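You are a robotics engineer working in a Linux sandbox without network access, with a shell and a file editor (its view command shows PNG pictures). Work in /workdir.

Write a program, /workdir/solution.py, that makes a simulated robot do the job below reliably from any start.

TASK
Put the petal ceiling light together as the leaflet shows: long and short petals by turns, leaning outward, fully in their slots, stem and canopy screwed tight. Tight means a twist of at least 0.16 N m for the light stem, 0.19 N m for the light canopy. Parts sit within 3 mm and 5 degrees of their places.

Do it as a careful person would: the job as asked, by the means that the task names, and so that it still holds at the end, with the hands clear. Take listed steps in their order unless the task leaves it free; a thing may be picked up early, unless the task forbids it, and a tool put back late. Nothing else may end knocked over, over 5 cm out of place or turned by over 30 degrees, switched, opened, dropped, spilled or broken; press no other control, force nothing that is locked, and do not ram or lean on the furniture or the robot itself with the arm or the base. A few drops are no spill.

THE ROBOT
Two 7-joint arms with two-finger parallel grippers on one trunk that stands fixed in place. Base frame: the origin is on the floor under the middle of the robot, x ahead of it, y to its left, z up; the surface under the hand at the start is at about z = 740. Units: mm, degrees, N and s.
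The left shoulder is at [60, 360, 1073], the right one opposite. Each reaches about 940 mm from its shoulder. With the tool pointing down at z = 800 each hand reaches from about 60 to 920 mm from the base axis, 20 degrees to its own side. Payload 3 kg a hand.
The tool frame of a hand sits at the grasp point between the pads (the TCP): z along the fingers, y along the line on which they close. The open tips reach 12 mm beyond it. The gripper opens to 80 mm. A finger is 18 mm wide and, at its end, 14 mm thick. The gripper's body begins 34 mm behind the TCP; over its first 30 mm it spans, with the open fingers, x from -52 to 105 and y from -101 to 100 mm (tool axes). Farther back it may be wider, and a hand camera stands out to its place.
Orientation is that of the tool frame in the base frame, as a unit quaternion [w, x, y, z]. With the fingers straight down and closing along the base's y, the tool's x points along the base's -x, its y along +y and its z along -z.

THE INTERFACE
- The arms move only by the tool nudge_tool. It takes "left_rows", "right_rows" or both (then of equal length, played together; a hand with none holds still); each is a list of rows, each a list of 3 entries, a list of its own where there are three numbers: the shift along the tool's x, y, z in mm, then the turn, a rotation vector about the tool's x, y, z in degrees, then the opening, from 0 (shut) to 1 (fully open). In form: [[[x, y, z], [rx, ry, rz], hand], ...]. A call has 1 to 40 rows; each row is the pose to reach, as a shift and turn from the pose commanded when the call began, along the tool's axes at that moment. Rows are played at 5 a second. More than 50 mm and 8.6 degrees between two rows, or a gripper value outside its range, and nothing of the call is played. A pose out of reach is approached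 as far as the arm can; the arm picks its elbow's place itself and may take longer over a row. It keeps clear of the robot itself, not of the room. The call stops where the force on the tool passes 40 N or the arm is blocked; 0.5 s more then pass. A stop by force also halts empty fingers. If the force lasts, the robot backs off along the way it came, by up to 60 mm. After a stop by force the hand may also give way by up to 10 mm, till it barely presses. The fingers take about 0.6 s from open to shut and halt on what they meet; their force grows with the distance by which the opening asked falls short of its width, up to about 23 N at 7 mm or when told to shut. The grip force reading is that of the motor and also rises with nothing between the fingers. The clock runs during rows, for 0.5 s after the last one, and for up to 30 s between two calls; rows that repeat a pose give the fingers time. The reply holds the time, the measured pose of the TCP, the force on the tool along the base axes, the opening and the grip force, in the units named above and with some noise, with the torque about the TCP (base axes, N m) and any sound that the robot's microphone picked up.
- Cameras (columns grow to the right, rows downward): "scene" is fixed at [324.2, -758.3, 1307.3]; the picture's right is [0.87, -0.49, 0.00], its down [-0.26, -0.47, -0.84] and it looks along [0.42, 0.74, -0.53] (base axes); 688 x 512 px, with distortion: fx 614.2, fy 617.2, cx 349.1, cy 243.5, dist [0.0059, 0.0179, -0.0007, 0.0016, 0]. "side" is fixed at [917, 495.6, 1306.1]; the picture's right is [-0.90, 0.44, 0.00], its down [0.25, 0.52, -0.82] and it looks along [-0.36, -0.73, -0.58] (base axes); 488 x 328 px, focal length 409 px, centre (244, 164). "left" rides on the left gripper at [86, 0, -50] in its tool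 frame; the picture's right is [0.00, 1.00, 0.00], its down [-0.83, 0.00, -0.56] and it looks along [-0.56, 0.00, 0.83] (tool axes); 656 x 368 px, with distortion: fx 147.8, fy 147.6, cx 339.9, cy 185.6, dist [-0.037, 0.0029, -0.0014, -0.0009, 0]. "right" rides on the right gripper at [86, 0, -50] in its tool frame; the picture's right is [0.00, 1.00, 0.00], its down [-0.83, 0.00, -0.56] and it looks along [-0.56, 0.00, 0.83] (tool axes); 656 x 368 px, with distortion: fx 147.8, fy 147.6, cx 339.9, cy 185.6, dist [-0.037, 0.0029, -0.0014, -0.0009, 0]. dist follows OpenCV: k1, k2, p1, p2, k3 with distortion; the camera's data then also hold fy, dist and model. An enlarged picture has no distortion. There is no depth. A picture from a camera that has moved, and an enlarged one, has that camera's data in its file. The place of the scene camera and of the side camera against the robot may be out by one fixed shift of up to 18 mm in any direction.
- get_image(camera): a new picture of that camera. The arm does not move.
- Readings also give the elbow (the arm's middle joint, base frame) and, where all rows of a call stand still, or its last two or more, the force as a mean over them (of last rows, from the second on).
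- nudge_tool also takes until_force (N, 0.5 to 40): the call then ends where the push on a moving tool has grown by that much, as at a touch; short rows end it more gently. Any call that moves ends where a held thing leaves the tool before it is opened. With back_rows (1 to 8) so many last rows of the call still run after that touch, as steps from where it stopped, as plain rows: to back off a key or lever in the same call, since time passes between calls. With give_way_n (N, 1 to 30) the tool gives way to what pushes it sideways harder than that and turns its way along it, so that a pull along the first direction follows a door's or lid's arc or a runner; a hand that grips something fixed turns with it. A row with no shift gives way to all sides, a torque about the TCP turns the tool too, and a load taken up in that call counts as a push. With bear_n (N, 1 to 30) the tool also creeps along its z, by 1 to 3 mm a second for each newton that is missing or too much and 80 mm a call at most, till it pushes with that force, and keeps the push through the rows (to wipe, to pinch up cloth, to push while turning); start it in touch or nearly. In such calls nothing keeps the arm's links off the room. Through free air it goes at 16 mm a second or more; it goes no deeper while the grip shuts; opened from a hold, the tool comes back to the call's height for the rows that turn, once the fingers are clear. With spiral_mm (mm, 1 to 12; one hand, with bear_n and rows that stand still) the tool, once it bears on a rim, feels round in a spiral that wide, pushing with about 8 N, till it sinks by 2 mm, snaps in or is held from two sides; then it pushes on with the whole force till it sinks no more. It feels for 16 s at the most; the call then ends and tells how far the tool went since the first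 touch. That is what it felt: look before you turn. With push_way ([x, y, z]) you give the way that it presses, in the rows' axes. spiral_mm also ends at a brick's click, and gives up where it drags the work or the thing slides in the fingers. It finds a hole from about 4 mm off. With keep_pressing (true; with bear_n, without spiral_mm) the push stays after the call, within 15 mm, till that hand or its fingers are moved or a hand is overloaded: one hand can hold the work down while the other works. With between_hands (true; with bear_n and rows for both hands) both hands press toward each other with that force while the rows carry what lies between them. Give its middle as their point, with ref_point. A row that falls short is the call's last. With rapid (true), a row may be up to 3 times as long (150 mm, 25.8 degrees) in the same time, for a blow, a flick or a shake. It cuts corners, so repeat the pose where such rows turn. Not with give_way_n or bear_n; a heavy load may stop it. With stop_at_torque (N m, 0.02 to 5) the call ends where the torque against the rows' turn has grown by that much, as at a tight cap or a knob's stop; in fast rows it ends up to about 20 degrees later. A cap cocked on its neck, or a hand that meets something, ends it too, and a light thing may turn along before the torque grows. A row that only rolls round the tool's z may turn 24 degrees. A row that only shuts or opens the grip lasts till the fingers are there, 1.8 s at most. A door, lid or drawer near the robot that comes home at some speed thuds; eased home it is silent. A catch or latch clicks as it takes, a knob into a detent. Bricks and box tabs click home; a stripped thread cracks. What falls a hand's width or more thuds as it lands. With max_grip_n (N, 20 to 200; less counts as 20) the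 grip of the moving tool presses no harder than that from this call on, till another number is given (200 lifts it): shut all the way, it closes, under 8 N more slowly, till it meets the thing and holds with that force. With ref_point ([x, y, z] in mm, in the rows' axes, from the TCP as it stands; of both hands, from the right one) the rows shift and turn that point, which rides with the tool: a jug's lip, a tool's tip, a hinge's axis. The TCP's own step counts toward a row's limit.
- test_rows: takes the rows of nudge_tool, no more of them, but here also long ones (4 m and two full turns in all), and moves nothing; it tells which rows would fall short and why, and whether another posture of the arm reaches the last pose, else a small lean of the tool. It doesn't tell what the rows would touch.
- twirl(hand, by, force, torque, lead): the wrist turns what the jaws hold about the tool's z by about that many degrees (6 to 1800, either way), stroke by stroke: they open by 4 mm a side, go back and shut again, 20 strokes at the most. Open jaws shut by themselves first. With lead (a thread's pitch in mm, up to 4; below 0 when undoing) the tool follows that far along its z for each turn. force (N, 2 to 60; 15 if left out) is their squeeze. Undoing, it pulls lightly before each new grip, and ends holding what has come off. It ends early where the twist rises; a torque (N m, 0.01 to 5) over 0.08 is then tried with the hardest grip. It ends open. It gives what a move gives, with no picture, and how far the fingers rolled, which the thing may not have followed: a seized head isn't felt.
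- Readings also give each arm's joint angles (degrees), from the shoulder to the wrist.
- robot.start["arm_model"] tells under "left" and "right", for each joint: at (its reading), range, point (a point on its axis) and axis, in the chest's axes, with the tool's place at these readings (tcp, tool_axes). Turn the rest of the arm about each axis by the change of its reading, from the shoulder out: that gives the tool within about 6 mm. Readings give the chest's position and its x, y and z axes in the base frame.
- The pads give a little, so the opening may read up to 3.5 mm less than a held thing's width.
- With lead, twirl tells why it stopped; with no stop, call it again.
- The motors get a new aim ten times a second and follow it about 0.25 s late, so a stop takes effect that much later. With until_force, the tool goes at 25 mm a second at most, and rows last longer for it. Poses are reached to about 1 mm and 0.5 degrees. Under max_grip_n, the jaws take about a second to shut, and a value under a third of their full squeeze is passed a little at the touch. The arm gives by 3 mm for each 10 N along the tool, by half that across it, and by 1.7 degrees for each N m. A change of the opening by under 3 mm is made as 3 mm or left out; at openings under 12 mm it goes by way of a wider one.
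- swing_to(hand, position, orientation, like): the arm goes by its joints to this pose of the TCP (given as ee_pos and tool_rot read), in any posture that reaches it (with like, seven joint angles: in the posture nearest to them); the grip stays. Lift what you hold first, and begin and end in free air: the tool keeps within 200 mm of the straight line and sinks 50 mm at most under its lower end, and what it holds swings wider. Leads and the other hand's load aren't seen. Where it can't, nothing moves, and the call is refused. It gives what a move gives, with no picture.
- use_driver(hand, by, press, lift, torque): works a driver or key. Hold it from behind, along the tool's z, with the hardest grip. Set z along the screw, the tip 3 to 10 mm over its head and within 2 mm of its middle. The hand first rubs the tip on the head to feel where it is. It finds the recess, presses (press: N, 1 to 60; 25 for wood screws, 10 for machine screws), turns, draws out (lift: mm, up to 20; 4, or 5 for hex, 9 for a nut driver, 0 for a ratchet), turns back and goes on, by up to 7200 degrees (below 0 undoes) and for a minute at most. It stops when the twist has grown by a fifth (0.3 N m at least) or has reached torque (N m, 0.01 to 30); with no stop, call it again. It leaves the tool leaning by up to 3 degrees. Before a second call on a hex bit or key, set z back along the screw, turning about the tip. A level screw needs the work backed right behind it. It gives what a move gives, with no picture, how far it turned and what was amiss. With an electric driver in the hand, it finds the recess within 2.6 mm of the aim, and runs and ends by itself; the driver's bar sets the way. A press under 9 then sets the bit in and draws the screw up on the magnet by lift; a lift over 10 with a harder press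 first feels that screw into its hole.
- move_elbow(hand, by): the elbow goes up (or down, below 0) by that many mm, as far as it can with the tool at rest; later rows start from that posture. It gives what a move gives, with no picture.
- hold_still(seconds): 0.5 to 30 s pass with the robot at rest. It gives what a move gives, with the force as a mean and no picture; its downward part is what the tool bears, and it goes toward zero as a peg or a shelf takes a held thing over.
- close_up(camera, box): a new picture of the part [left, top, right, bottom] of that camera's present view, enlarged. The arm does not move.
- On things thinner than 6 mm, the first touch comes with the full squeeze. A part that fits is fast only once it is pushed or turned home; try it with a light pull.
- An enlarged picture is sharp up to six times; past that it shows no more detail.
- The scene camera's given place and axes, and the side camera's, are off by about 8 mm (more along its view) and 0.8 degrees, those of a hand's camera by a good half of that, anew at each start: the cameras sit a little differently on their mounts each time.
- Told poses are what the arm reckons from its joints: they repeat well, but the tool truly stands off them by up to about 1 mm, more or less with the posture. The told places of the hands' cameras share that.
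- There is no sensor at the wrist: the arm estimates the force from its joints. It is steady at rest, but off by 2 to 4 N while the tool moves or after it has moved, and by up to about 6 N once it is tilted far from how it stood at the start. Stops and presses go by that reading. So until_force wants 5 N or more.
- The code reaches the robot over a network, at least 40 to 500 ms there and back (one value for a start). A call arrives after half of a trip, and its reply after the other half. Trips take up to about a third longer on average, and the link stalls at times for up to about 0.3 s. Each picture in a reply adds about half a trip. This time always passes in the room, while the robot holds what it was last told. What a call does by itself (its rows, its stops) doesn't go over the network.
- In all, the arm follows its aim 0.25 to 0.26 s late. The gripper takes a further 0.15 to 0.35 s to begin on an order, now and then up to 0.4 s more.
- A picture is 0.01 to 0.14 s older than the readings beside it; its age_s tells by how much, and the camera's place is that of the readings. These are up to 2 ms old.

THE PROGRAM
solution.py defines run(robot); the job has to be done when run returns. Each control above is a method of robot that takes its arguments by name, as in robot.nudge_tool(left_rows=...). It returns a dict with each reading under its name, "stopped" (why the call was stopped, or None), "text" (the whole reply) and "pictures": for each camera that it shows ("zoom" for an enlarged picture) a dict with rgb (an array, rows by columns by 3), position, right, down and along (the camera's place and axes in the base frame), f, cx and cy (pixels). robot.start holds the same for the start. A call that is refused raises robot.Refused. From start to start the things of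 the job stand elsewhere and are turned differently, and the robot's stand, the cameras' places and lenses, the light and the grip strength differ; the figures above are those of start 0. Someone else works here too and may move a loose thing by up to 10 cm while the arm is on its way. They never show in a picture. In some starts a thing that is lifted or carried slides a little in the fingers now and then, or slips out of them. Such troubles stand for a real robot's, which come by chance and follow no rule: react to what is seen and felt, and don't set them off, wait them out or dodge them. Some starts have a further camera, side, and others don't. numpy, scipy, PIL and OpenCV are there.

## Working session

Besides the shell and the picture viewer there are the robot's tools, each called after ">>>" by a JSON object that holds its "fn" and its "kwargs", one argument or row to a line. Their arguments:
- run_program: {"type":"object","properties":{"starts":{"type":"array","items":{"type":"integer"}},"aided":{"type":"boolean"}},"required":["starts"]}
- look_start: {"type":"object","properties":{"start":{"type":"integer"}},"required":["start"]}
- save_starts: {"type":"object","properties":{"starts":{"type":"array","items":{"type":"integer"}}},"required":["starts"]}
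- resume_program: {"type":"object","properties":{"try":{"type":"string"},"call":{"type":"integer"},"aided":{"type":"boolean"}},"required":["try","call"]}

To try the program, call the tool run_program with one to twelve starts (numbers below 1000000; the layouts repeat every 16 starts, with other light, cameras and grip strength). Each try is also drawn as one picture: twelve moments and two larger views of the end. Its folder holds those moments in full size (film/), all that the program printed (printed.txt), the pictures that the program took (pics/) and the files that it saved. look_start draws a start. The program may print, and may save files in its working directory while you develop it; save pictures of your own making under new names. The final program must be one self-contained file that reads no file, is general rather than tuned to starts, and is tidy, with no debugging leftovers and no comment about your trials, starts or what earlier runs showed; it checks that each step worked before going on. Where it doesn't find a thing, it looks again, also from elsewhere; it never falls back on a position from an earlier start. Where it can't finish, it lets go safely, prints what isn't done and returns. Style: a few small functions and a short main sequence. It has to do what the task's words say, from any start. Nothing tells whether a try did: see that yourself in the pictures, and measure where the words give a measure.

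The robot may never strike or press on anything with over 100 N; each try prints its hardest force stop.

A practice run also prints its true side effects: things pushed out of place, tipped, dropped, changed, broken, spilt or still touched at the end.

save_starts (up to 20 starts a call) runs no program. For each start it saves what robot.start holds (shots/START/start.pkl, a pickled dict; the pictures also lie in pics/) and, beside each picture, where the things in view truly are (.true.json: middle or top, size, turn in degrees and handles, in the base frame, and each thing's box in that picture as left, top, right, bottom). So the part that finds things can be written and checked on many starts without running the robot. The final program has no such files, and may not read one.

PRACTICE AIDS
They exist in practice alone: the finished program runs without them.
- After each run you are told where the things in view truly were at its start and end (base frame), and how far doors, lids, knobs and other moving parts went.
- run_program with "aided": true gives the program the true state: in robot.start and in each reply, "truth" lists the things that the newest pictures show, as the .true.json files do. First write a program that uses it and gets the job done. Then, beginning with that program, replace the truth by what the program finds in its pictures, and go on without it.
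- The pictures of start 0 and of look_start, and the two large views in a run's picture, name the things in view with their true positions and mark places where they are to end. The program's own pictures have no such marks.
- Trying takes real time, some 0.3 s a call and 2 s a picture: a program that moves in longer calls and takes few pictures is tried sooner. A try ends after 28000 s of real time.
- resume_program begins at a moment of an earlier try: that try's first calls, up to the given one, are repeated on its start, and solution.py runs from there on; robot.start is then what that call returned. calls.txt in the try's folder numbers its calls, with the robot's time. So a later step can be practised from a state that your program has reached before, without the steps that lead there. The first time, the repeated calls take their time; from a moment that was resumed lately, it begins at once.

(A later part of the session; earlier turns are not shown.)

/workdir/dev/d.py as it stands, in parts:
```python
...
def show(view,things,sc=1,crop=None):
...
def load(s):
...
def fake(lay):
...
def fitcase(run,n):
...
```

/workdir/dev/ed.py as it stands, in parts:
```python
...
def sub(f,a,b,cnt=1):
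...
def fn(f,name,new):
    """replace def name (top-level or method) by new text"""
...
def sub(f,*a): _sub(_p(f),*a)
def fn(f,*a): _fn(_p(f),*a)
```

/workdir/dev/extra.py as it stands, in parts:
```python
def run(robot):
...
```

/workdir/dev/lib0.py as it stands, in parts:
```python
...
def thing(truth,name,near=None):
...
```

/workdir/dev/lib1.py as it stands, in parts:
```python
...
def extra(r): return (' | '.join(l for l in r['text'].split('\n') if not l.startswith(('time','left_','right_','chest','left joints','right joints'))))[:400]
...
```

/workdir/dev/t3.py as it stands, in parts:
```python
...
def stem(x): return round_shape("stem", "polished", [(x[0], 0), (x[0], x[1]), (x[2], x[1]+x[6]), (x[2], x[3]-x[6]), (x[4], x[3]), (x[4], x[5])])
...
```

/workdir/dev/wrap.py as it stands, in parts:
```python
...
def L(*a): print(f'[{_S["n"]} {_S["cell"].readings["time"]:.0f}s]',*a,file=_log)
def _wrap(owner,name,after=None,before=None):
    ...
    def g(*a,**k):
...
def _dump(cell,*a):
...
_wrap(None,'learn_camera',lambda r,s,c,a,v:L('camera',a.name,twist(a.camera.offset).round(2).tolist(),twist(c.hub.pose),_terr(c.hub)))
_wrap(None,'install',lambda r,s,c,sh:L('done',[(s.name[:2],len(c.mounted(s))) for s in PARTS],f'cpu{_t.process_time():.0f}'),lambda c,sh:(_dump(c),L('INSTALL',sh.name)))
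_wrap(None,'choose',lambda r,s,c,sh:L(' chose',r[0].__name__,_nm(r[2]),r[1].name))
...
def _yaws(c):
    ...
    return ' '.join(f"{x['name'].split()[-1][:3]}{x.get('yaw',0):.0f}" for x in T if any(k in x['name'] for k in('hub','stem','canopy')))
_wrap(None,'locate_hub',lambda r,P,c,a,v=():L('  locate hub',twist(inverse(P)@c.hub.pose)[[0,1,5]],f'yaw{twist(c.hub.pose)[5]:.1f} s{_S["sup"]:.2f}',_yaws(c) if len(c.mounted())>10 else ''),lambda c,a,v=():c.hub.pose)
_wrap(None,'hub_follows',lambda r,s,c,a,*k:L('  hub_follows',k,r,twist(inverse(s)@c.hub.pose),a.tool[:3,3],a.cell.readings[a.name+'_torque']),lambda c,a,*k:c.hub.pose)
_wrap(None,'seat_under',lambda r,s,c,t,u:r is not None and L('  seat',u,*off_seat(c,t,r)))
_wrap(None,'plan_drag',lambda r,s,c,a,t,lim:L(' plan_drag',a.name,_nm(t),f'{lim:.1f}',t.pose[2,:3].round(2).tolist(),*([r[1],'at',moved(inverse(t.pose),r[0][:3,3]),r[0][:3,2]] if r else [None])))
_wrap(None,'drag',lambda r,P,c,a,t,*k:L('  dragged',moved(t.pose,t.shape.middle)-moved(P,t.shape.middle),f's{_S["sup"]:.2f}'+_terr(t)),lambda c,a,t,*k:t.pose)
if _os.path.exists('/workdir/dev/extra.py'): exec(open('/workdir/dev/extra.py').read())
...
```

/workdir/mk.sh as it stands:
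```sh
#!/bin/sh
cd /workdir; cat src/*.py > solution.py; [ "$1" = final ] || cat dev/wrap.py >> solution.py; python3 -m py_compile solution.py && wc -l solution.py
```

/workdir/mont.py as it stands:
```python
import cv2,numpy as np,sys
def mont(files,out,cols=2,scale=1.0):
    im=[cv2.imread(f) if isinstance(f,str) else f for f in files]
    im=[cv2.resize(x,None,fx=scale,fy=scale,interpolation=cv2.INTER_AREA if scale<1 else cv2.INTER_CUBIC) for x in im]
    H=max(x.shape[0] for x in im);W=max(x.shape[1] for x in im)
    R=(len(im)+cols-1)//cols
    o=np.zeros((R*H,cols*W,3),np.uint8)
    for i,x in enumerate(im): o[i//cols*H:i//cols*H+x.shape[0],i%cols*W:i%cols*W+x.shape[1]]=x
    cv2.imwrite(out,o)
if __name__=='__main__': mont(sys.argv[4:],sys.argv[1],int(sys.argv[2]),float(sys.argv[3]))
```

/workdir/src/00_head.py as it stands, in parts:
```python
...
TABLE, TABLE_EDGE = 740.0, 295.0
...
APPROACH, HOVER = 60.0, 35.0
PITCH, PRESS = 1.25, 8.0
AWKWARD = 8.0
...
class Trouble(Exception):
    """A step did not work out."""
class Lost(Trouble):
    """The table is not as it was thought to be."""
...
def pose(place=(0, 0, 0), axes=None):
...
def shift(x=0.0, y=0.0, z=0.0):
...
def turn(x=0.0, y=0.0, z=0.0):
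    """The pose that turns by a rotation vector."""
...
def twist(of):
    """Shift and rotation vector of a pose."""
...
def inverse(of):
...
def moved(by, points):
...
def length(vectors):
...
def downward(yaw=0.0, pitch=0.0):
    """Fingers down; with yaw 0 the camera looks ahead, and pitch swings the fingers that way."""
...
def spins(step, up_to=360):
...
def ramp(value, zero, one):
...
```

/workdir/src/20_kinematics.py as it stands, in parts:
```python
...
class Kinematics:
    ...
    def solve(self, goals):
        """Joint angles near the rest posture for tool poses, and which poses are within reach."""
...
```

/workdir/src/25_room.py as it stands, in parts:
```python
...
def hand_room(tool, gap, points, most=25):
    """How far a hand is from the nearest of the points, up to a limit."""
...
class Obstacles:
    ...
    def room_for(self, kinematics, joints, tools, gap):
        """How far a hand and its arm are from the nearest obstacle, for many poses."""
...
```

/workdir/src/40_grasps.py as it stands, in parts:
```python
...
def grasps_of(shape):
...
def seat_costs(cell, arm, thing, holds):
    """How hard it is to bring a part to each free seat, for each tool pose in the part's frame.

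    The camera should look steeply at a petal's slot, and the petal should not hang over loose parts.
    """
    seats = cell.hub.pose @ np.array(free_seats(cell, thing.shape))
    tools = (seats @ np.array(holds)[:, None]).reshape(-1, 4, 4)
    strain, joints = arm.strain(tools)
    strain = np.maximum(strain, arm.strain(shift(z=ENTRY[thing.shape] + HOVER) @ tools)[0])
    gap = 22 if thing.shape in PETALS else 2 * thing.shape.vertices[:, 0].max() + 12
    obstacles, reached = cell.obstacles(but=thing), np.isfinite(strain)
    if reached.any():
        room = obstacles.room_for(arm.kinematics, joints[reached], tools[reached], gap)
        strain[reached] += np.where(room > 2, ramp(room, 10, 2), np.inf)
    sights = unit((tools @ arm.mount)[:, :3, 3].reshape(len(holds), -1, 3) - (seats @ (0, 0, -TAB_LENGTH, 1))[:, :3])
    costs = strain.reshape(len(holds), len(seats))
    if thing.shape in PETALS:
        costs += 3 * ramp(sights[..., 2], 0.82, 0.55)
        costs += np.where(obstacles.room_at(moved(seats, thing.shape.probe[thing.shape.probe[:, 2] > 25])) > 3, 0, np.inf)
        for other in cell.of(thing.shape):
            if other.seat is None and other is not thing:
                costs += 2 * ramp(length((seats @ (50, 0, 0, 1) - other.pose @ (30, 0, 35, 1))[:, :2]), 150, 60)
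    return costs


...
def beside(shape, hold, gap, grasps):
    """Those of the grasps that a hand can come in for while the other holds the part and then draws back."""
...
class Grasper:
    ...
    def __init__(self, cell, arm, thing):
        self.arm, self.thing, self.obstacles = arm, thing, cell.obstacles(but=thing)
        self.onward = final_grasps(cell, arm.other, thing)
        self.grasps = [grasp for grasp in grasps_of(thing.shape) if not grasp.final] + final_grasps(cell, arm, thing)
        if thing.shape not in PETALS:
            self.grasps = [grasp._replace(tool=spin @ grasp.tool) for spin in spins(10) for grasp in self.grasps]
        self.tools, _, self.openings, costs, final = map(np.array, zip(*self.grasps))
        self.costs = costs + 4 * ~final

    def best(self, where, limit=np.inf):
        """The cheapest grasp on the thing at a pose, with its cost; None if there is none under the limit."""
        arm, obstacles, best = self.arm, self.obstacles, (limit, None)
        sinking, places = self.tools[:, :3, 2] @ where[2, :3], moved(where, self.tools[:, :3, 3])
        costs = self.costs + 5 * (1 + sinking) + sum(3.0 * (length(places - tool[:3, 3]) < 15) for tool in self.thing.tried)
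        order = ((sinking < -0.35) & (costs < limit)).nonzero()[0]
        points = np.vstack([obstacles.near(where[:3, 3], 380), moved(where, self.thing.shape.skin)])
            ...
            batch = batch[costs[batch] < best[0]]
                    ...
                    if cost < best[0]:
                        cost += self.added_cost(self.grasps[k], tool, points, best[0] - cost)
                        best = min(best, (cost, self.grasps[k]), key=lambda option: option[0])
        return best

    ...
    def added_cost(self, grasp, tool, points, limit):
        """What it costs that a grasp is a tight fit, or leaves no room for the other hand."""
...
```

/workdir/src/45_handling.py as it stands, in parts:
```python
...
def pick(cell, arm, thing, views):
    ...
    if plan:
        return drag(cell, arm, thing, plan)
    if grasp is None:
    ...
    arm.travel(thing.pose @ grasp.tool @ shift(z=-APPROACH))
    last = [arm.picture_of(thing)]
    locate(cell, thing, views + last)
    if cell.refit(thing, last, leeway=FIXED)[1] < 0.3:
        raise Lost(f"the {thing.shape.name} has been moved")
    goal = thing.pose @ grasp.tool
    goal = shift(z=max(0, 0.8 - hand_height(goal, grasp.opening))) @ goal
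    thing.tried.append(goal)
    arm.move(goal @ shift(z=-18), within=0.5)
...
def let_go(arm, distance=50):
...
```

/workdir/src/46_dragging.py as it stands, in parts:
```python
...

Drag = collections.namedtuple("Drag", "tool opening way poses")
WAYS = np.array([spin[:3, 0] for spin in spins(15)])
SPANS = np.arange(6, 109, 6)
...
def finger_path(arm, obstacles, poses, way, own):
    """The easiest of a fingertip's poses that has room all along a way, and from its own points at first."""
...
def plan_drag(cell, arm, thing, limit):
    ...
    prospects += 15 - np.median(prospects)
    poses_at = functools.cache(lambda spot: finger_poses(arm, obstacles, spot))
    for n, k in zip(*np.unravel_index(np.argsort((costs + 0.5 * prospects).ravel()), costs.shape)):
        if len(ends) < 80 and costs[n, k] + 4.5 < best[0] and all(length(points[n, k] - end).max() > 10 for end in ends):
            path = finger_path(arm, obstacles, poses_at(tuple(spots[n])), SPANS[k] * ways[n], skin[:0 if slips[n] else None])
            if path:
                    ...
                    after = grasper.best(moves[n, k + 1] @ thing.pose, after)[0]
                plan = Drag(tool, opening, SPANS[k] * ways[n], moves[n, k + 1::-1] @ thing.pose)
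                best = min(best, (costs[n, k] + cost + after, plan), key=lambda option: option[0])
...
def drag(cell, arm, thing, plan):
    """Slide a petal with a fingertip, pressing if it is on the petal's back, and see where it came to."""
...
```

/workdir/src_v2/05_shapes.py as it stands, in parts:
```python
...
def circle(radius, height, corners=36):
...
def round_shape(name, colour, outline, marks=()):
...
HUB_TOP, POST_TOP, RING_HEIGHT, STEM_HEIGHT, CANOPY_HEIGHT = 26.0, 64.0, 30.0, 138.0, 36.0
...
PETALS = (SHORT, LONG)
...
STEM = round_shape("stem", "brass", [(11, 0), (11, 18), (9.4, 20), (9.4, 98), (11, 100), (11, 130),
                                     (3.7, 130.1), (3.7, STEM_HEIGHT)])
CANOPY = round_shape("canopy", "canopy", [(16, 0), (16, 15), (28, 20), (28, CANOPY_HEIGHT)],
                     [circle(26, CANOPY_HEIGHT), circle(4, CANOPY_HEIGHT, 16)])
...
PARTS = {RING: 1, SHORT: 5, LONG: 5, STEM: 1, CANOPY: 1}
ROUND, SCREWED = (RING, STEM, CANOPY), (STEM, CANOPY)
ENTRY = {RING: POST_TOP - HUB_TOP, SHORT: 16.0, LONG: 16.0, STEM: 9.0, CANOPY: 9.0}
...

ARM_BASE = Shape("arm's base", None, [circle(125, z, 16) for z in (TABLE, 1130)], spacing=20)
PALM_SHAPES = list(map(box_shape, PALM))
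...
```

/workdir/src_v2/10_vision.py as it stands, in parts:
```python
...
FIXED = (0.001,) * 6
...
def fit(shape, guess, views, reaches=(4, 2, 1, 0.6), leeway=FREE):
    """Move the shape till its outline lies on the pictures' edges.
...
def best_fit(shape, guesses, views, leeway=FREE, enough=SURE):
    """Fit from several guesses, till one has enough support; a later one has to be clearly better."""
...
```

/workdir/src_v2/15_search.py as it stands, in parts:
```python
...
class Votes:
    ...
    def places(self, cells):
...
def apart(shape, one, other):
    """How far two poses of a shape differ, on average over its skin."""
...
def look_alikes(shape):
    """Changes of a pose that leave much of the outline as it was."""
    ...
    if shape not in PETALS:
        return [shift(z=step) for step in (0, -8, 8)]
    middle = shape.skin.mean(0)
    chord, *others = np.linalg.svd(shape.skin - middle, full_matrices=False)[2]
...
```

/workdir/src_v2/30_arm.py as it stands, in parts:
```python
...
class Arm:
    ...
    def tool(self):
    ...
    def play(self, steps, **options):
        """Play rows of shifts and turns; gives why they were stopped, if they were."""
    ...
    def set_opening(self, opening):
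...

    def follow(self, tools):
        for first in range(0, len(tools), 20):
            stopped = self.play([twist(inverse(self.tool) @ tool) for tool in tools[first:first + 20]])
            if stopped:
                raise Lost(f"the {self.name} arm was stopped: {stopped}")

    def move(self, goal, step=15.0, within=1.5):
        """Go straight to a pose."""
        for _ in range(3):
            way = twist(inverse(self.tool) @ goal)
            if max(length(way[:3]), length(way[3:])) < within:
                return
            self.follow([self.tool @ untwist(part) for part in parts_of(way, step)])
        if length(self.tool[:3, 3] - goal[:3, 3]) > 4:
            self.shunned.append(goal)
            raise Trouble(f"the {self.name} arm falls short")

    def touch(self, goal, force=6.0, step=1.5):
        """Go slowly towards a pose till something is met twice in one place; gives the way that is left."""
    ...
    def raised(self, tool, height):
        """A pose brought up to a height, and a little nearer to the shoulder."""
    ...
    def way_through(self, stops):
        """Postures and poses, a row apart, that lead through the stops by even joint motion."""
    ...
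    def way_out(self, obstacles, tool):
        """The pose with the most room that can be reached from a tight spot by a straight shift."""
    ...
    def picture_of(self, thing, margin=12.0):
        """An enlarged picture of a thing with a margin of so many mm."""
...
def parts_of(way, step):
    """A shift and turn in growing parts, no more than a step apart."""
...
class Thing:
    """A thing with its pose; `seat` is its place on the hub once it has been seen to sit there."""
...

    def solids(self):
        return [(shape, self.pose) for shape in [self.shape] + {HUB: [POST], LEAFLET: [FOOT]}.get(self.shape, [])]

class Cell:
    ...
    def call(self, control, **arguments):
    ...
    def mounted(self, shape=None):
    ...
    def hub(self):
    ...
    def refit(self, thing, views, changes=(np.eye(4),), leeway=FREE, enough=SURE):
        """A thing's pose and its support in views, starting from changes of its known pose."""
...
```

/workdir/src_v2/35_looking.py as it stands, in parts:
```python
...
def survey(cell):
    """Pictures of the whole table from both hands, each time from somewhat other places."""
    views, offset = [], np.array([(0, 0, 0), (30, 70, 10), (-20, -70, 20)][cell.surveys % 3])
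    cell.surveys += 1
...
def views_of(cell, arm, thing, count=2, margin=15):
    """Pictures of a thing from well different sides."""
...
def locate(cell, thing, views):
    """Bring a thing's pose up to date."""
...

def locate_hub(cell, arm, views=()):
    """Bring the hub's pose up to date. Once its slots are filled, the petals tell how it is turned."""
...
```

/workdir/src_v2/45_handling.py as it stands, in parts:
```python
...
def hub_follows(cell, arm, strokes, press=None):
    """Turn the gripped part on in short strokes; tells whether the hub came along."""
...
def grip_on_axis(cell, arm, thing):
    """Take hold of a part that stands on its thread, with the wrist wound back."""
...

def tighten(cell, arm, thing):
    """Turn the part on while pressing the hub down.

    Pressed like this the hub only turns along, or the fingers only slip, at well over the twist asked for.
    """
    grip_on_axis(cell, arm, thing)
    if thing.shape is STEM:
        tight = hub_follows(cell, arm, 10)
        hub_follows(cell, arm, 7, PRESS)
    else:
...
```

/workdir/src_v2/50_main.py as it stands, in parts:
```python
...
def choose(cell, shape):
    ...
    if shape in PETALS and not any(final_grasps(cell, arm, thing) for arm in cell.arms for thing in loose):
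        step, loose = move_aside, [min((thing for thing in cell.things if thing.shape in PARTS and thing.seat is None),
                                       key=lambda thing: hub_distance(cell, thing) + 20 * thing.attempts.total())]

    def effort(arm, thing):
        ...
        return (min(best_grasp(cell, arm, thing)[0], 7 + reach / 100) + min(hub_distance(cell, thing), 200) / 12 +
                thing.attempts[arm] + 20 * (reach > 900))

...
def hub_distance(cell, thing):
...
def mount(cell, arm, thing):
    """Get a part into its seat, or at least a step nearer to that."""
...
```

View /workdir/v/a.png

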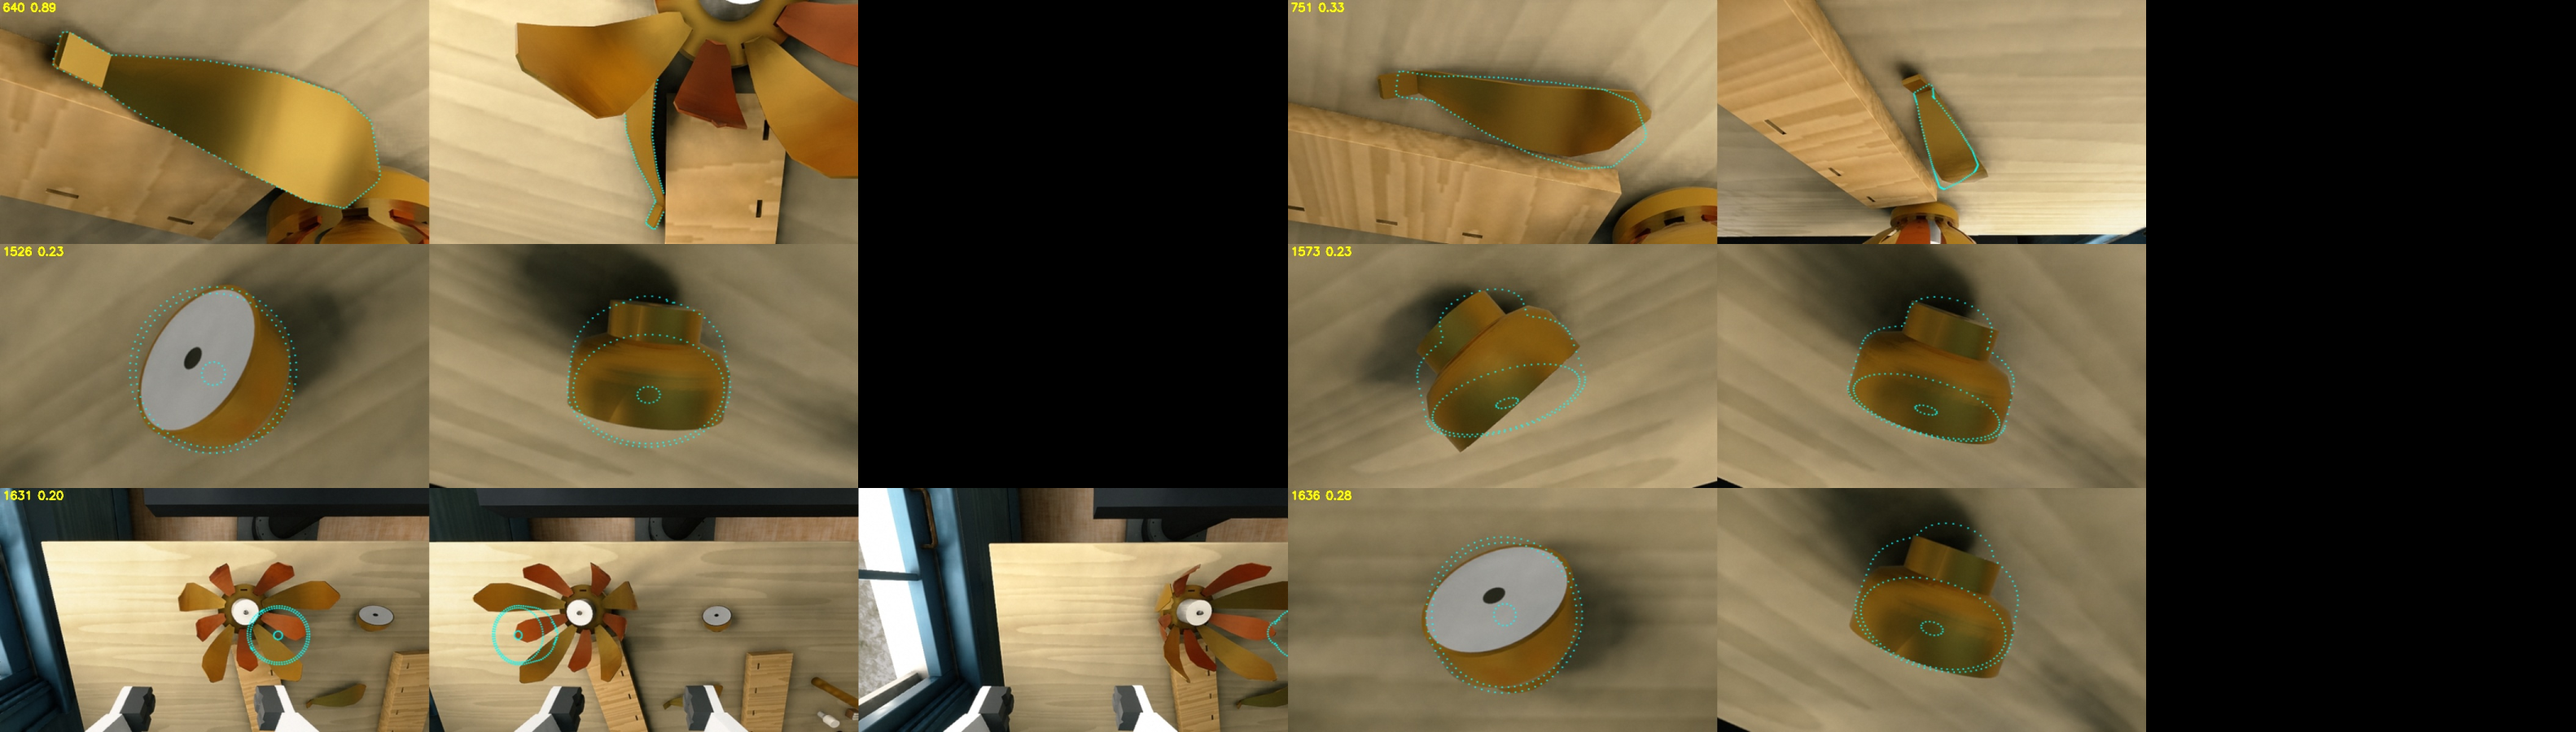

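```bash
cd /workdir/dev
cat > p.py <<'E'
from ed import *
sub('05_shapes','[circle(125, z, 16) for z in (TABLE, 1130)], spacing=20)','[circle(r, z, 16) for r, z in ((112, TABLE), (86, 900), (86, 1000), (102, 1030), (102, 1140))],\n                 spacing=14)')
fn('30_arm','follow','''    def follow(self, tools):
        """Go through poses that are a row apart; tells whether the arm could."""
        for part in (tools[first:first + 20] for first in range(0, len(tools), 20)):
            stopped = self.play([twist(inverse(self.tool) @ tool) for tool in part])
            if stopped:
                raise Lost(f"the {self.name} arm was stopped: {stopped}")
            if self.off(part[-1]) > 10:
                return False
        return True

    def off(self, goal):
        """How far the tool is from a pose; a degree counts as three millimetres."""
        way = twist(inverse(self.tool) @ goal)
        return max(length(way[:3]), 3 * length(way[3:]))

    def fall_short(self, goal):
        self.shunned.append(goal)
        raise Trouble(f"the {self.name} arm falls short")''')
sub('30_arm','''        if length(self.tool[:3, 3] - goal[:3, 3]) > 4:
            self.shunned.append(goal)
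            raise Trouble(f"the {self.name} arm falls short")''','''        if self.off(goal) > 5:
            self.fall_short(goal)''')
fn('30_arm','travel','''    def route(self, goal):
        """A clear way to a pose: over the things, and first out of tight spots, if need be."""
        obstacles, first, last = self.cell.obstacles(self, but=self.held), [self.tool], [goal]
        for widening, wanted in ((0.15, 16), (0.1, 16), (0.03, 10), (0, 4)):
            for height in (0, 860, 930, 1000, 1070, 1140):
                over = [self.raised(end, height) for end in (first[-1], last[0]) if end[2, 3] < height]
                joints, tools = self.way_through(first[1:] + over + last)
                if len(tools):
                    room = self.room(obstacles, tools, joints)
                    near = np.min([room[k] + widening * length(tools[:, :3, 3] - tools[k, :3, 3]) for k in (0, -1)], 0)
                    if (room >= np.minimum(near, wanted) - 1.5).all() and room[-1] > 2:
                        return tools[1:]
            first, last = first + [self.way_out(obstacles, first[-1])], [self.way_out(obstacles, last[0])] + last
        self.shunned.append(goal)
        self.move(first[1], step=8)
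        raise Lost(f"the {self.name} arm has no clear way")

    def unwind(self):
        """Go up into free air and take the usual posture there."""
        self.follow(self.route(shift(520, 400 * self.side, 1170) @ downward()))
        if self.tool[2, 3] > 1080:
            readings, like = self.cell.readings, self.kinematics.solve(self.tool)[0][0].tolist()
            with contextlib.suppress(Trouble):
                self.cell.call("swing_to", hand=self.name, position=readings[self.name + "_ee_pos"],
                               orientation=readings[self.name + "_tool_rot"], like=like)

    def travel(self, goal):
        """Go to a pose by a clear way. A shoulder that has turned over would soon be at a joint's end."""
        if abs(self.joints[[0, 2]]).max() > 110 or not self.follow(self.route(goal)):
            self.unwind()
            if not self.follow(self.route(goal)):
                self.fall_short(goal)
        self.move(goal, within=3)''')
sub('35_looking','[(0, 0, 0), (30, 70, 10), (-20, -70, 20)]','[(0, 0, 0), (-25, 60, 10), (-10, -60, -15)]')
# drags
sub('46_dragging','''    poses_at = functools''','''    costs += sum(3.0 * (length(spots - place) < 15) for place in thing.tried)[..., None] if thing.tried else 0
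    poses_at = functools''')
sub('46_dragging','''            path = finger_path(arm, obstacles, poses_at(tuple(spots[n])), SPANS[k] * ways[n], skin[:0 if slips[n] else None])''','''            way, own = (SPANS[k] * ways[n], skin[:0]) if slips[n] else ((SPANS[k] + 6) * ways[n], skin)
            path = finger_path(arm, obstacles, poses_at(tuple(spots[n])), way, own)''')
sub('46_dragging','Drag(tool, opening, SPANS[k] * ways[n], ','Drag(spots[n], tool, opening, way, ')
sub('46_dragging','"tool opening way poses"','"spot tool opening way poses"')
fn('46_dragging','drag','''def drag(cell, arm, thing, views, plan):
    """Slide a petal with a fingertip, pressing if that is on the petal's back, and see where it came to."""
    arm.set_opening(plan.opening)
    arm.travel(shift(z=HOVER) @ plan.tool)
    confirm(cell, arm, thing, views)
    arm.move(shift(z=25) @ plan.tool, within=0.5)
    on_its_back = max(arm.touch(plan.tool, force=5, step=2), plan.spot[2] - TABLE) > 3
    start, options = arm.tool, {"bear_n": 5, "push_way": (-arm.tool[2, :3]).tolist()} if on_its_back else {}
    stopped = on_its_back and arm.play(np.zeros((5, 6)), **options)
    for part in parts_of(np.r_[plan.way, 0, 0, 0], 20)[:, :3]:
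        rest = (start[:3, 3] + part - arm.tool[:3, 3]) * (1, 1, not on_its_back)
        stopped = stopped or arm.play(parts_of(np.r_[rest @ start[:3, :3], 0, 0, 0], 2), **options or {"until_force": 9})
    arm.move(shift(z=HOVER) @ arm.tool, step=5)
    before, thing.pose = thing.pose, plan.poses[0]
    views = views_of(cell, arm, thing, margin=20 + length(plan.way) / 2)
    swings = [shift(*plan.spot) @ turn(z=angle) @ shift(*-plan.spot) for angle in (0, 18, -18)]
    guesses = [where @ inverse(before) @ swing @ before for swing in swings for where in plan.poses[::-2][::-1]]
    thing.pose, _ = cell.refit(thing, views, inverse(thing.pose) @ guesses)
    locate(cell, thing, views)
    if apart(thing.shape, before, thing.pose) < 3:
        thing.tried.append(plan.spot)''')
sub('45_handling','return drag(cell, arm, thing, plan)','return drag(cell, arm, thing, views, plan)')
sub('45_handling','''    last = [arm.picture_of(thing)]
    locate(cell, thing, views + last)
    if cell.refit(thing, last, leeway=FIXED)[1] < 0.3:
        raise Lost(f"the {thing.shape.name} has been moved")
''','''    confirm(cell, arm, thing, views)
''')
sub('45_handling','thing.tried.append(goal)','thing.tried.append(goal[:3, 3])')
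sub('35_looking','def locate_hub(','''def confirm(cell, arm, thing, views):
    """Take a last look at a thing before touching it."""
    last = [arm.picture_of(thing)]
    locate(cell, thing, views + last)
    if cell.refit(thing, last, leeway=FIXED)[1] < 0.3:
        raise Lost(f"the {thing.shape.name} has been moved")


def locate_hub(''')
sub('40_grasps','sum(3.0 * (length(places - tool[:3, 3]) < 15) for tool in self.thing.tried)','self.thing.misgivings(places)')
sub('46_dragging','''    costs += sum(3.0 * (length(spots - place) < 15) for place in thing.tried)[..., None] if thing.tried else 0
''','''    costs += thing.misgivings(spots)[:, None]
''')
sub('30_arm','''    def solids(self):
        return [(shape''','''    def misgivings(self, places):
        """The cost of touching it again at places where that has been tried before."""
        return 3.0 * (length(places[:, None] - np.reshape(self.tried, (-1, 3))) < 15).sum(1)

    def solids(self):
        return [(shape''')
# grasper: bounded effort
sub('40_grasps','''        self.costs = costs + 4 * ~final
''','''        self.costs = costs + 4 * ~final
        self.blocks_other_hand = functools.cache(self.blocks_other_hand)

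    def blocks_other_hand(self, k):
        grasp, shape = self.grasps[k], self.thing.shape
        return shape in PETALS and self.onward and not grasp.final and not any(beside(shape, grasp.tool, grasp.width, self.onward))
''')
sub('40_grasps','self.added_cost(self.grasps[k], tool','self.added_cost(k, tool')
fn('40_grasps','added_cost','''    def added_cost(self, k, tool, points, limit):
        """What it costs that a grasp is a tight fit, or leaves no room for the other hand."""
        room = 25
        for back, spare in ((0, 0), (APPROACH / 4, 0), (APPROACH / 2, 0), (APPROACH, 3)):
            room = min(room, hand_room(tool @ shift(z=-back), self.openings[k], points, 8) - spare)
            if room <= 1 or 2 * ramp(room, 5, 1) >= limit:
                return np.inf
        return 2 * ramp(room, 5, 1) + 3 * bool(self.blocks_other_hand(k))''')
sub('40_grasps','''        room = obstacles.room_for(arm.kinematics, joints[reached], tools[reached], gap)
''','''        room = np.minimum(*(obstacles.room_for(arm.kinematics, joints[reached], shift(z=up) @ tools[reached], gap)
                            for up in (0, ENTRY[thing.shape] + HOVER)))
''')
sub('15_search','''        return [shift(z=step) for step in (0, -8, 8)]
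''','''        tilts = [turn(*angle * spin[:3, 0]) for angle in (40, 90) for spin in spins(45)] + [turn(x=180)]
        return [shift(z=step) for step in (0, -8, 8)] + [
            shift(*shape.middle) @ tilt @ shift(*-shape.middle) for tilt in tilts if shape in ROUND]
''')
sub('50_main','''        step, loose = move_aside, [min((thing for thing in cell.things if thing.shape in PARTS and thing.seat is None),
                                       key=lambda thing: hub_distance(cell, thing) + 20 * thing.attempts.total())]
''','''        step, loose = move_aside, [thing for thing in cell.things
                                   if thing.shape in PARTS and thing.seat is None and hub_distance(cell, thing) < 190]
        if not loose:
            raise Lost(f"no slot for a {shape.name} can be reached")
''')
sub('50_main','thing.attempts[arm] + 20 * (reach > 900))','thing.attempts[arm] + 200 * (reach > 900))')
s=open('/workdir/dev/wrap.py').read()
s=s.replace("*([r[1],'at',moved(inverse(t.pose),r[0][:3,3]),r[0][:3,2]] if r else [None])","*([r.way[:2],'open',r.opening,'at',r.spot,r.tool[:3,2],'swing',twist(r.poses[0]@inverse(t.pose))[5].round()] if r else [None])")
s=s.replace("_wrap(None,'drag',lambda r,P,c,a,t,*k:L('  dragged',moved(t.pose,t.shape.middle)-moved(P,t.shape.middle),","_wrap(Arm,'unwind',lambda r,j,a:L(' UNWIND',a.name,j,a.joints),lambda a:a.joints)\n_wrap(None,'drag',lambda r,P,c,a,t,*k:L('  dragged',moved(t.pose,t.shape.middle)-moved(P,t.shape.middle),twist(t.pose@inverse(P))[3:].round(),")
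s=s.replace("lambda c,sh:(_dump(c),L('INSTALL',sh.name))","lambda c,sh:(_dump(c),L('INSTALL',sh.name),_S.update(k=_S.get('k',0)+1),1/(_S['k']<32))")
open('/workdir/dev/wrap.py','w').write(s)
E
python3 p.py; cat > t.py <<'E'
from d import *
c=fake(0)
for off in [(0, 0, 0), (-25, 60, 10), (-10, -60, -15)]:
  for arm, lanes in zip(c.arms, ((-480, -300, -120), (380, 210, 40))):
    T=np.array([shift(*np.array(off) + (x, y, z)) @ downward(0, pitch) @ shift(*-arm.mount[:3, 3]) for y in lanes for x,z,pitch in [(330, 1100, -20), (500, 1100, -15), (650, 1075, 0)]])
    j,ok=arm.kinematics.solve(T); print(off,arm.name,ok.all(),j[:,3].round(),j[:,1].round())
    print(arm.kinematics.solve(shift(520, 400 * arm.side, 1170) @ downward()))
c=fake(6); c.things=[t for t in c.things if t.shape not in PARTS]
for sh in PETALS:
    th=Thing(sh,np.eye(4)); H=[g.tool for g in grasps_of(sh) if g.final]
    print([seat_costs(c,a,th,H).min(0) for a in c.arms])
sh,guess,V,S=fitcase('024',1573)
t=time.time(); w,s=best_fit(sh,[guess@ch for ch in look_alikes(sh)],V); print(s,w[:3,2],w[:3,3],time.time()-t)
sh,guess,V2,S=fitcase('024',1526); V+=V2+fitcase('024',1636)[2]
w,s=fit(sh,w,V); print(s)
mont([cv2.resize(show(v,[(sh,w)]),(480,int(480*v.rgb.shape[0]/v.rgb.shape[1]))) for v in V],'/workdir/v/a.png',3,1)
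pickle.dump(w,open('/workdir/data/canw.pkl','wb'))
E
python3 t.py
```

```text
(0, 0, 0) right True [143. 114.  88. 146. 116.  90. 135. 106.  78.] [-19.   7.  27. -21.   5.  25. -10.  13.  33.]
(array([[  0.24, -17.95,  -4.58, 123.24,  -1.46,  74.66,  -3.71]]), array([ True]))
(0, 0, 0) left True [146. 117.  91. 142. 113.  86. 127.  97.  65.] [-22.   5.  25. -17.   8.  28.  -3.  20.  41.]
(array([[  0.24, -17.89,  -4.59, 123.18,  -1.46,  74.66,  -3.76]]), array([ True]))
(-25, 60, 10) right True [149. 120.  96. 146. 118.  94. 132. 104.  77.] [-26.   1.  20. -24.   2.  22.  -9.  14.  33.]
(array([[  0.24, -17.95,  -4.58, 123.24,  -1.46,  74.66,  -3.71]]), array([ True]))
(-25, 60, 10) left True [148. 120.  96. 148. 120.  96. 136. 109.  83.] [-26.   1.  21. -25.   1.  21. -13.  10.  29.]
(array([[  0.24, -17.89,  -4.59, 123.18,  -1.46,  74.66,  -3.76]]), array([ True]))
(-10, -60, -15) right True [143. 114.  88. 149. 120.  95. 143. 114.  88.] [-16.   9.  28. -22.   4.  24. -15.   9.  28.]
(array([[  0.24, -17.95,  -4.58, 123.24,  -1.46,  74.66,  -3.71]]), array([ True]))
(-10, -60, -15) left True [149. 120.  95. 141. 112.  86. 122.  92.  57.] [-22.   4.  24. -13.  10.  30.   4.  25.  47.]
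(array([[  0.24, -17.89,  -4.59, 123.18,  -1.46,  74.66,  -3.76]]), array([ True]))
[array([0.09, 0.11, 0.29, 0.15, 0.09, 0.1 , 0.69,  inf, 1.21, 0.4 ]), array([ inf, 0.86, 0.9 , 0.18, 0.13, 0.11, 0.18, 0.51, 0.58, 1.07])]
[array([0.11, 0.12, 0.19, 0.15, 0.1 , 0.12, 0.73,  inf, 1.3 , 0.42]), array([ inf, 1.32, 0.55, 0.16, 0.11, 0.09, 0.16, 0.79, 0.74, 1.48])]
0.7827782202293829 [-0.75 -0.32  0.57] [396.64 -22.63 752.54] 2.0360875129699707
0.5012629650340817
```

View /workdir/v/a.png

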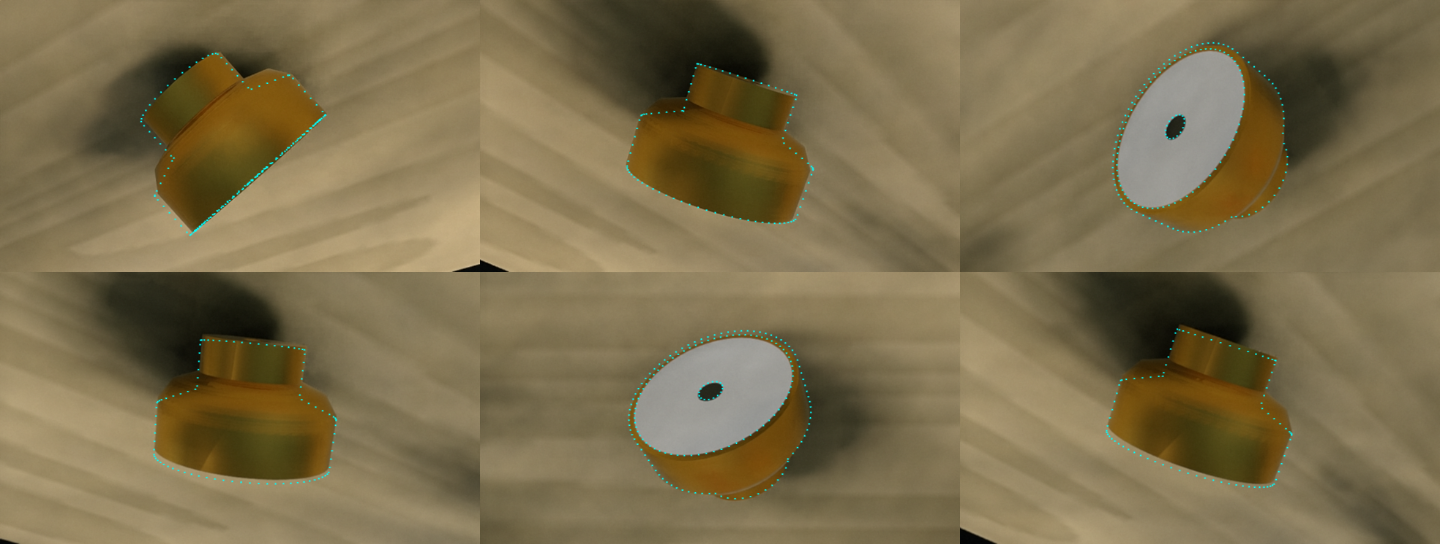

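```bash
cd /workdir/dev; cat > t.py <<'E'
from d import *
import d
w=pickle.load(open('/workdir/data/canw.pkl','rb')); VV=[fitcase('024',n)[2] for n in (1573,1526,1636)]
def sc(p):
    sh=round_shape("canopy","canopy",[(p[0],0),(p[0],p[1]),(p[2],p[1]+.1),(p[3],p[4]),(28,p[5]),(28,36)],[circle(26,36),circle(4,36,16)])
    return np.mean([fit(sh,w,V,(2,1,.6))[1] for V in VV]),sh
p=np.array([16,12,21,26,16,21.]); b,sh=sc(p); print(b)
for st in(1,1,.5):
  for i in range(6):
    for dd in(st,-st):
        q=p.copy(); q[i]+=dd; s,h=sc(q)
        if s>b: b,p,sh=s,q,h
  print(p,b)
mont([cv2.resize(show(v,[(sh,fit(sh,w,V)[0])]),(400,int(400*v.rgb.shape[0]/v.rgb.shape[1]))) for V in VV for v in V],'/workdir/v/a.png',3,1)
E
python3 t.py; cd ..; grep -h "hub_follows\|locate hub.*hub-\|locate hub.*hub[0-9]" runs/023_start52/log.txt | sed -E 's/ [0-9]+s\]/]/; s/  +/ /g' | cut -c1-130 | tail -42
```

```text
0.8319508373060654
[16. 13. 21. 26. 17. 21.] 0.8590738781846126
[16. 13. 21. 26. 17. 21.] 0.8590738781846126
[16.  13.  21.  26.5 17.  21. ] 0.864535795409974
[691] locate hub [-0.1 -0.3 0. ] yaw33.9 s0.93 hub106 ste-57 can90
[695] locate hub [-0.1 0.3 0.5] yaw34.4 s0.93 hub106 ste-57 can90
[712] locate hub [ 0. -0.2 -1. ] yaw33.4 s0.92 hub106 ste-50 can90
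[720] locate hub [-0.2 0.3 0.5] yaw33.9 s0.90 hub106 ste-50 can90
[723] locate hub [ 0.1 -0.1 -0. ] yaw33.9 s0.91 hub106 ste-57 can90
[726] locate hub [-0.2 0.1 -0. ] yaw33.9 s0.92 hub106 ste-65 can90
[729] locate hub [-0.2 -0.4 -1. ] yaw32.9 s0.92 hub105 ste-68 can90
[732] locate hub [-1.1 -0.3 -2. ] yaw30.9 s0.90 hub103 ste-71 can90
[735] locate hub [ 0.1 -0.1 0.5] yaw31.4 s0.92 hub103 ste-71 can90
[738] locate hub [-0.3 0.1 -0.5] yaw30.9 s0.92 hub103 ste-72 can90
[738] hub_follows (10,) True [-1.8 -0.5 0. 0. -0. -2.5] [ 514.9 -129.5 915.2] [0.08, -0.01, 0.16]
[740] locate hub [-0.1 0. -0.5] yaw30.4 s0.92 hub103 ste-73 can90
[743] locate hub [0.1 0.1 0.5] yaw30.9 s0.90 hub102 ste-73 can90
[746] locate hub [ 0. -0.1 -0. ] yaw30.9 s0.89 hub102 ste-73 can90
[749] locate hub [ 0. 0. -0.] yaw30.9 s0.86 hub102 ste-73 can90
[752] locate hub [-0.2 -0.1 -0.5] yaw30.4 s0.92 hub102 ste-73 can90
[755] locate hub [ 0.3 0.2 -0. ] yaw30.4 s0.94 hub102 ste-74 can90
[758] locate hub [ 0. -0.1 -0. ] yaw30.4 s0.93 hub102 ste-74 can90
[761] locate hub [-0.1 -0.1 -0.5] yaw29.9 s0.89 hub102 ste-74 can90
[761] hub_follows (7, 8.0) False [ 0.1 -0.1 0. 0. -0. -1. ] [ 516.6 -129.2 912.2] [-0.06, -0.06, 0.07]
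[783] locate hub [-0. 0.2 0.5] yaw30.4 s0.92 hub102 ste-74 can105
[787] locate hub [-0.2 -0.1 -0.5] yaw29.9 s0.94 hub102 ste-74 can105
[806] locate hub [-0.1 -0.2 -0. ] yaw29.9 s0.95 hub102 ste-74 can130
[815] locate hub [-0. 0.1 0.5] yaw30.4 s0.89 hub102 ste-74 can130
[818] locate hub [ 0.1 -0.2 -0. ] yaw30.4 s0.90 hub102 ste-74 can123
[821] locate hub [ 0. -0. -0.] yaw30.4 s0.89 hub102 ste-75 can115
[824] locate hub [-0.2 0.2 -1. ] yaw29.4 s0.91 hub102 ste-75 can109
[827] locate hub [ 0.1 -0.4 0. ] yaw29.4 s0.91 hub102 ste-76 can102
[830] locate hub [-0. -0. 0.5] yaw29.9 s0.85 hub101 ste-83 can96
[833] locate hub [ 0.5 -1.2 -5.5] yaw24.4 s0.84 hub97 ste-88 can90
[833] hub_follows (18, 8.0) True [ 0.5 -1.5 0.1 0. 0. -5.5] [ 514.8 -130.5 954.4] [-0.2, -0.19, 0.37]
```

View /workdir/v/a.png

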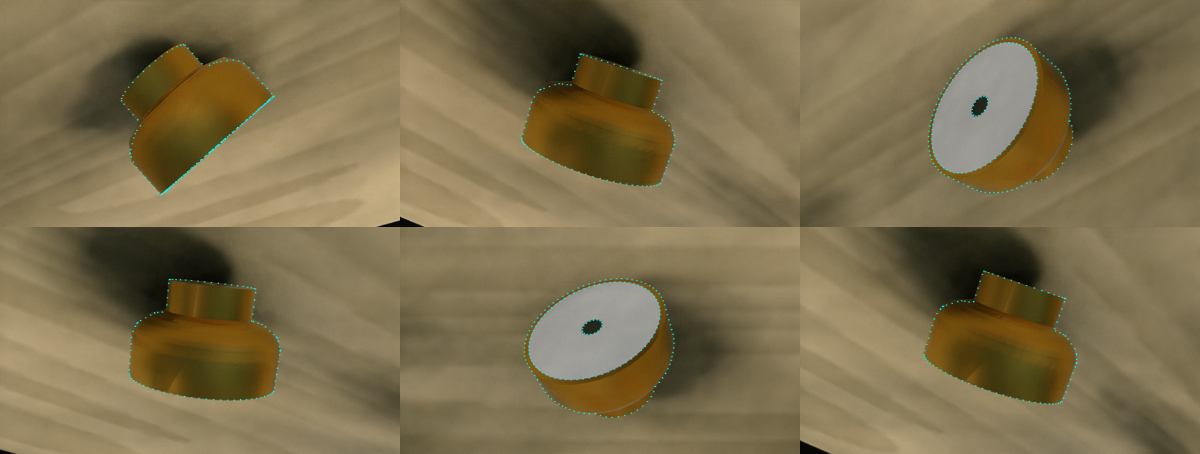

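```bash
cd /workdir/dev; cat > p.py <<'E'
from ed import *
sub('05_shapes','[(16, 0), (16, 15), (28, 20), (28, CANOPY_HEIGHT)]','[(16, 0), (16, 13), (21, 13.1), (26.3, 17), (28, 21), (28, CANOPY_HEIGHT)]')
fn('48_mounting','hub_follows','''def hub_follows(cell, arm, presses):
    """Turn the gripped part on in short strokes, pressing down so hard in each; tells whether the hub came along."""
    locate_hub(cell, arm)
    start = cell.hub.pose
    for press in presses:
        last = cell.hub.pose
        arm.play(parts_of(np.array([0, 0, 0, 0, 0, 7.0]), 1), **({"bear_n": press} if press else {}))
        locate_hub(cell, arm)
        in_all, just_now = (twist(inverse(cell.hub.pose) @ before)[5] for before in (start, last))
        if in_all > (4.5 if just_now > 2.5 else 9):
            return True
    return False''')
fn('48_mounting','tighten','''def tighten(cell, arm, thing):
    """Turn a part on till the hub turns along or the fingers slip; either takes more than the twist asked for.

    The canopy's twist also goes through the stem. The hub is pressed down for it, and has to be seen to turn.
    """
    grip_on_axis(cell, arm, thing)
    followed = hub_follows(cell, arm, [0] * 6 if thing.shape is STEM else [8] * 13 + [6] * 3 + [4] * 3)
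    let_go(arm, APPROACH)
    return followed or thing.shape is STEM''')
sub('00_head','PITCH, PRESS = 1.25, 8.0','PITCH = 1.25')
s=open('/workdir/dev/wrap.py').read()
s=s.replace("L('  hub_follows',k,r,","L('  hub_follows',r,").replace("_yaws(c) if len(c.mounted())>10 else ''","(_yaws(c),a.cell.readings[a.name+'_torque'][2],a.cell.readings[a.name+'_contact_force']) if len(c.mounted())>10 else ''")
open('/workdir/dev/wrap.py','w').write(s)
E
python3 p.py; rm extra.py; cd ..; ./mk.sh; python3 -c "import solution" && rm -rf log.txt o st
```

```text
2148 solution.py
```

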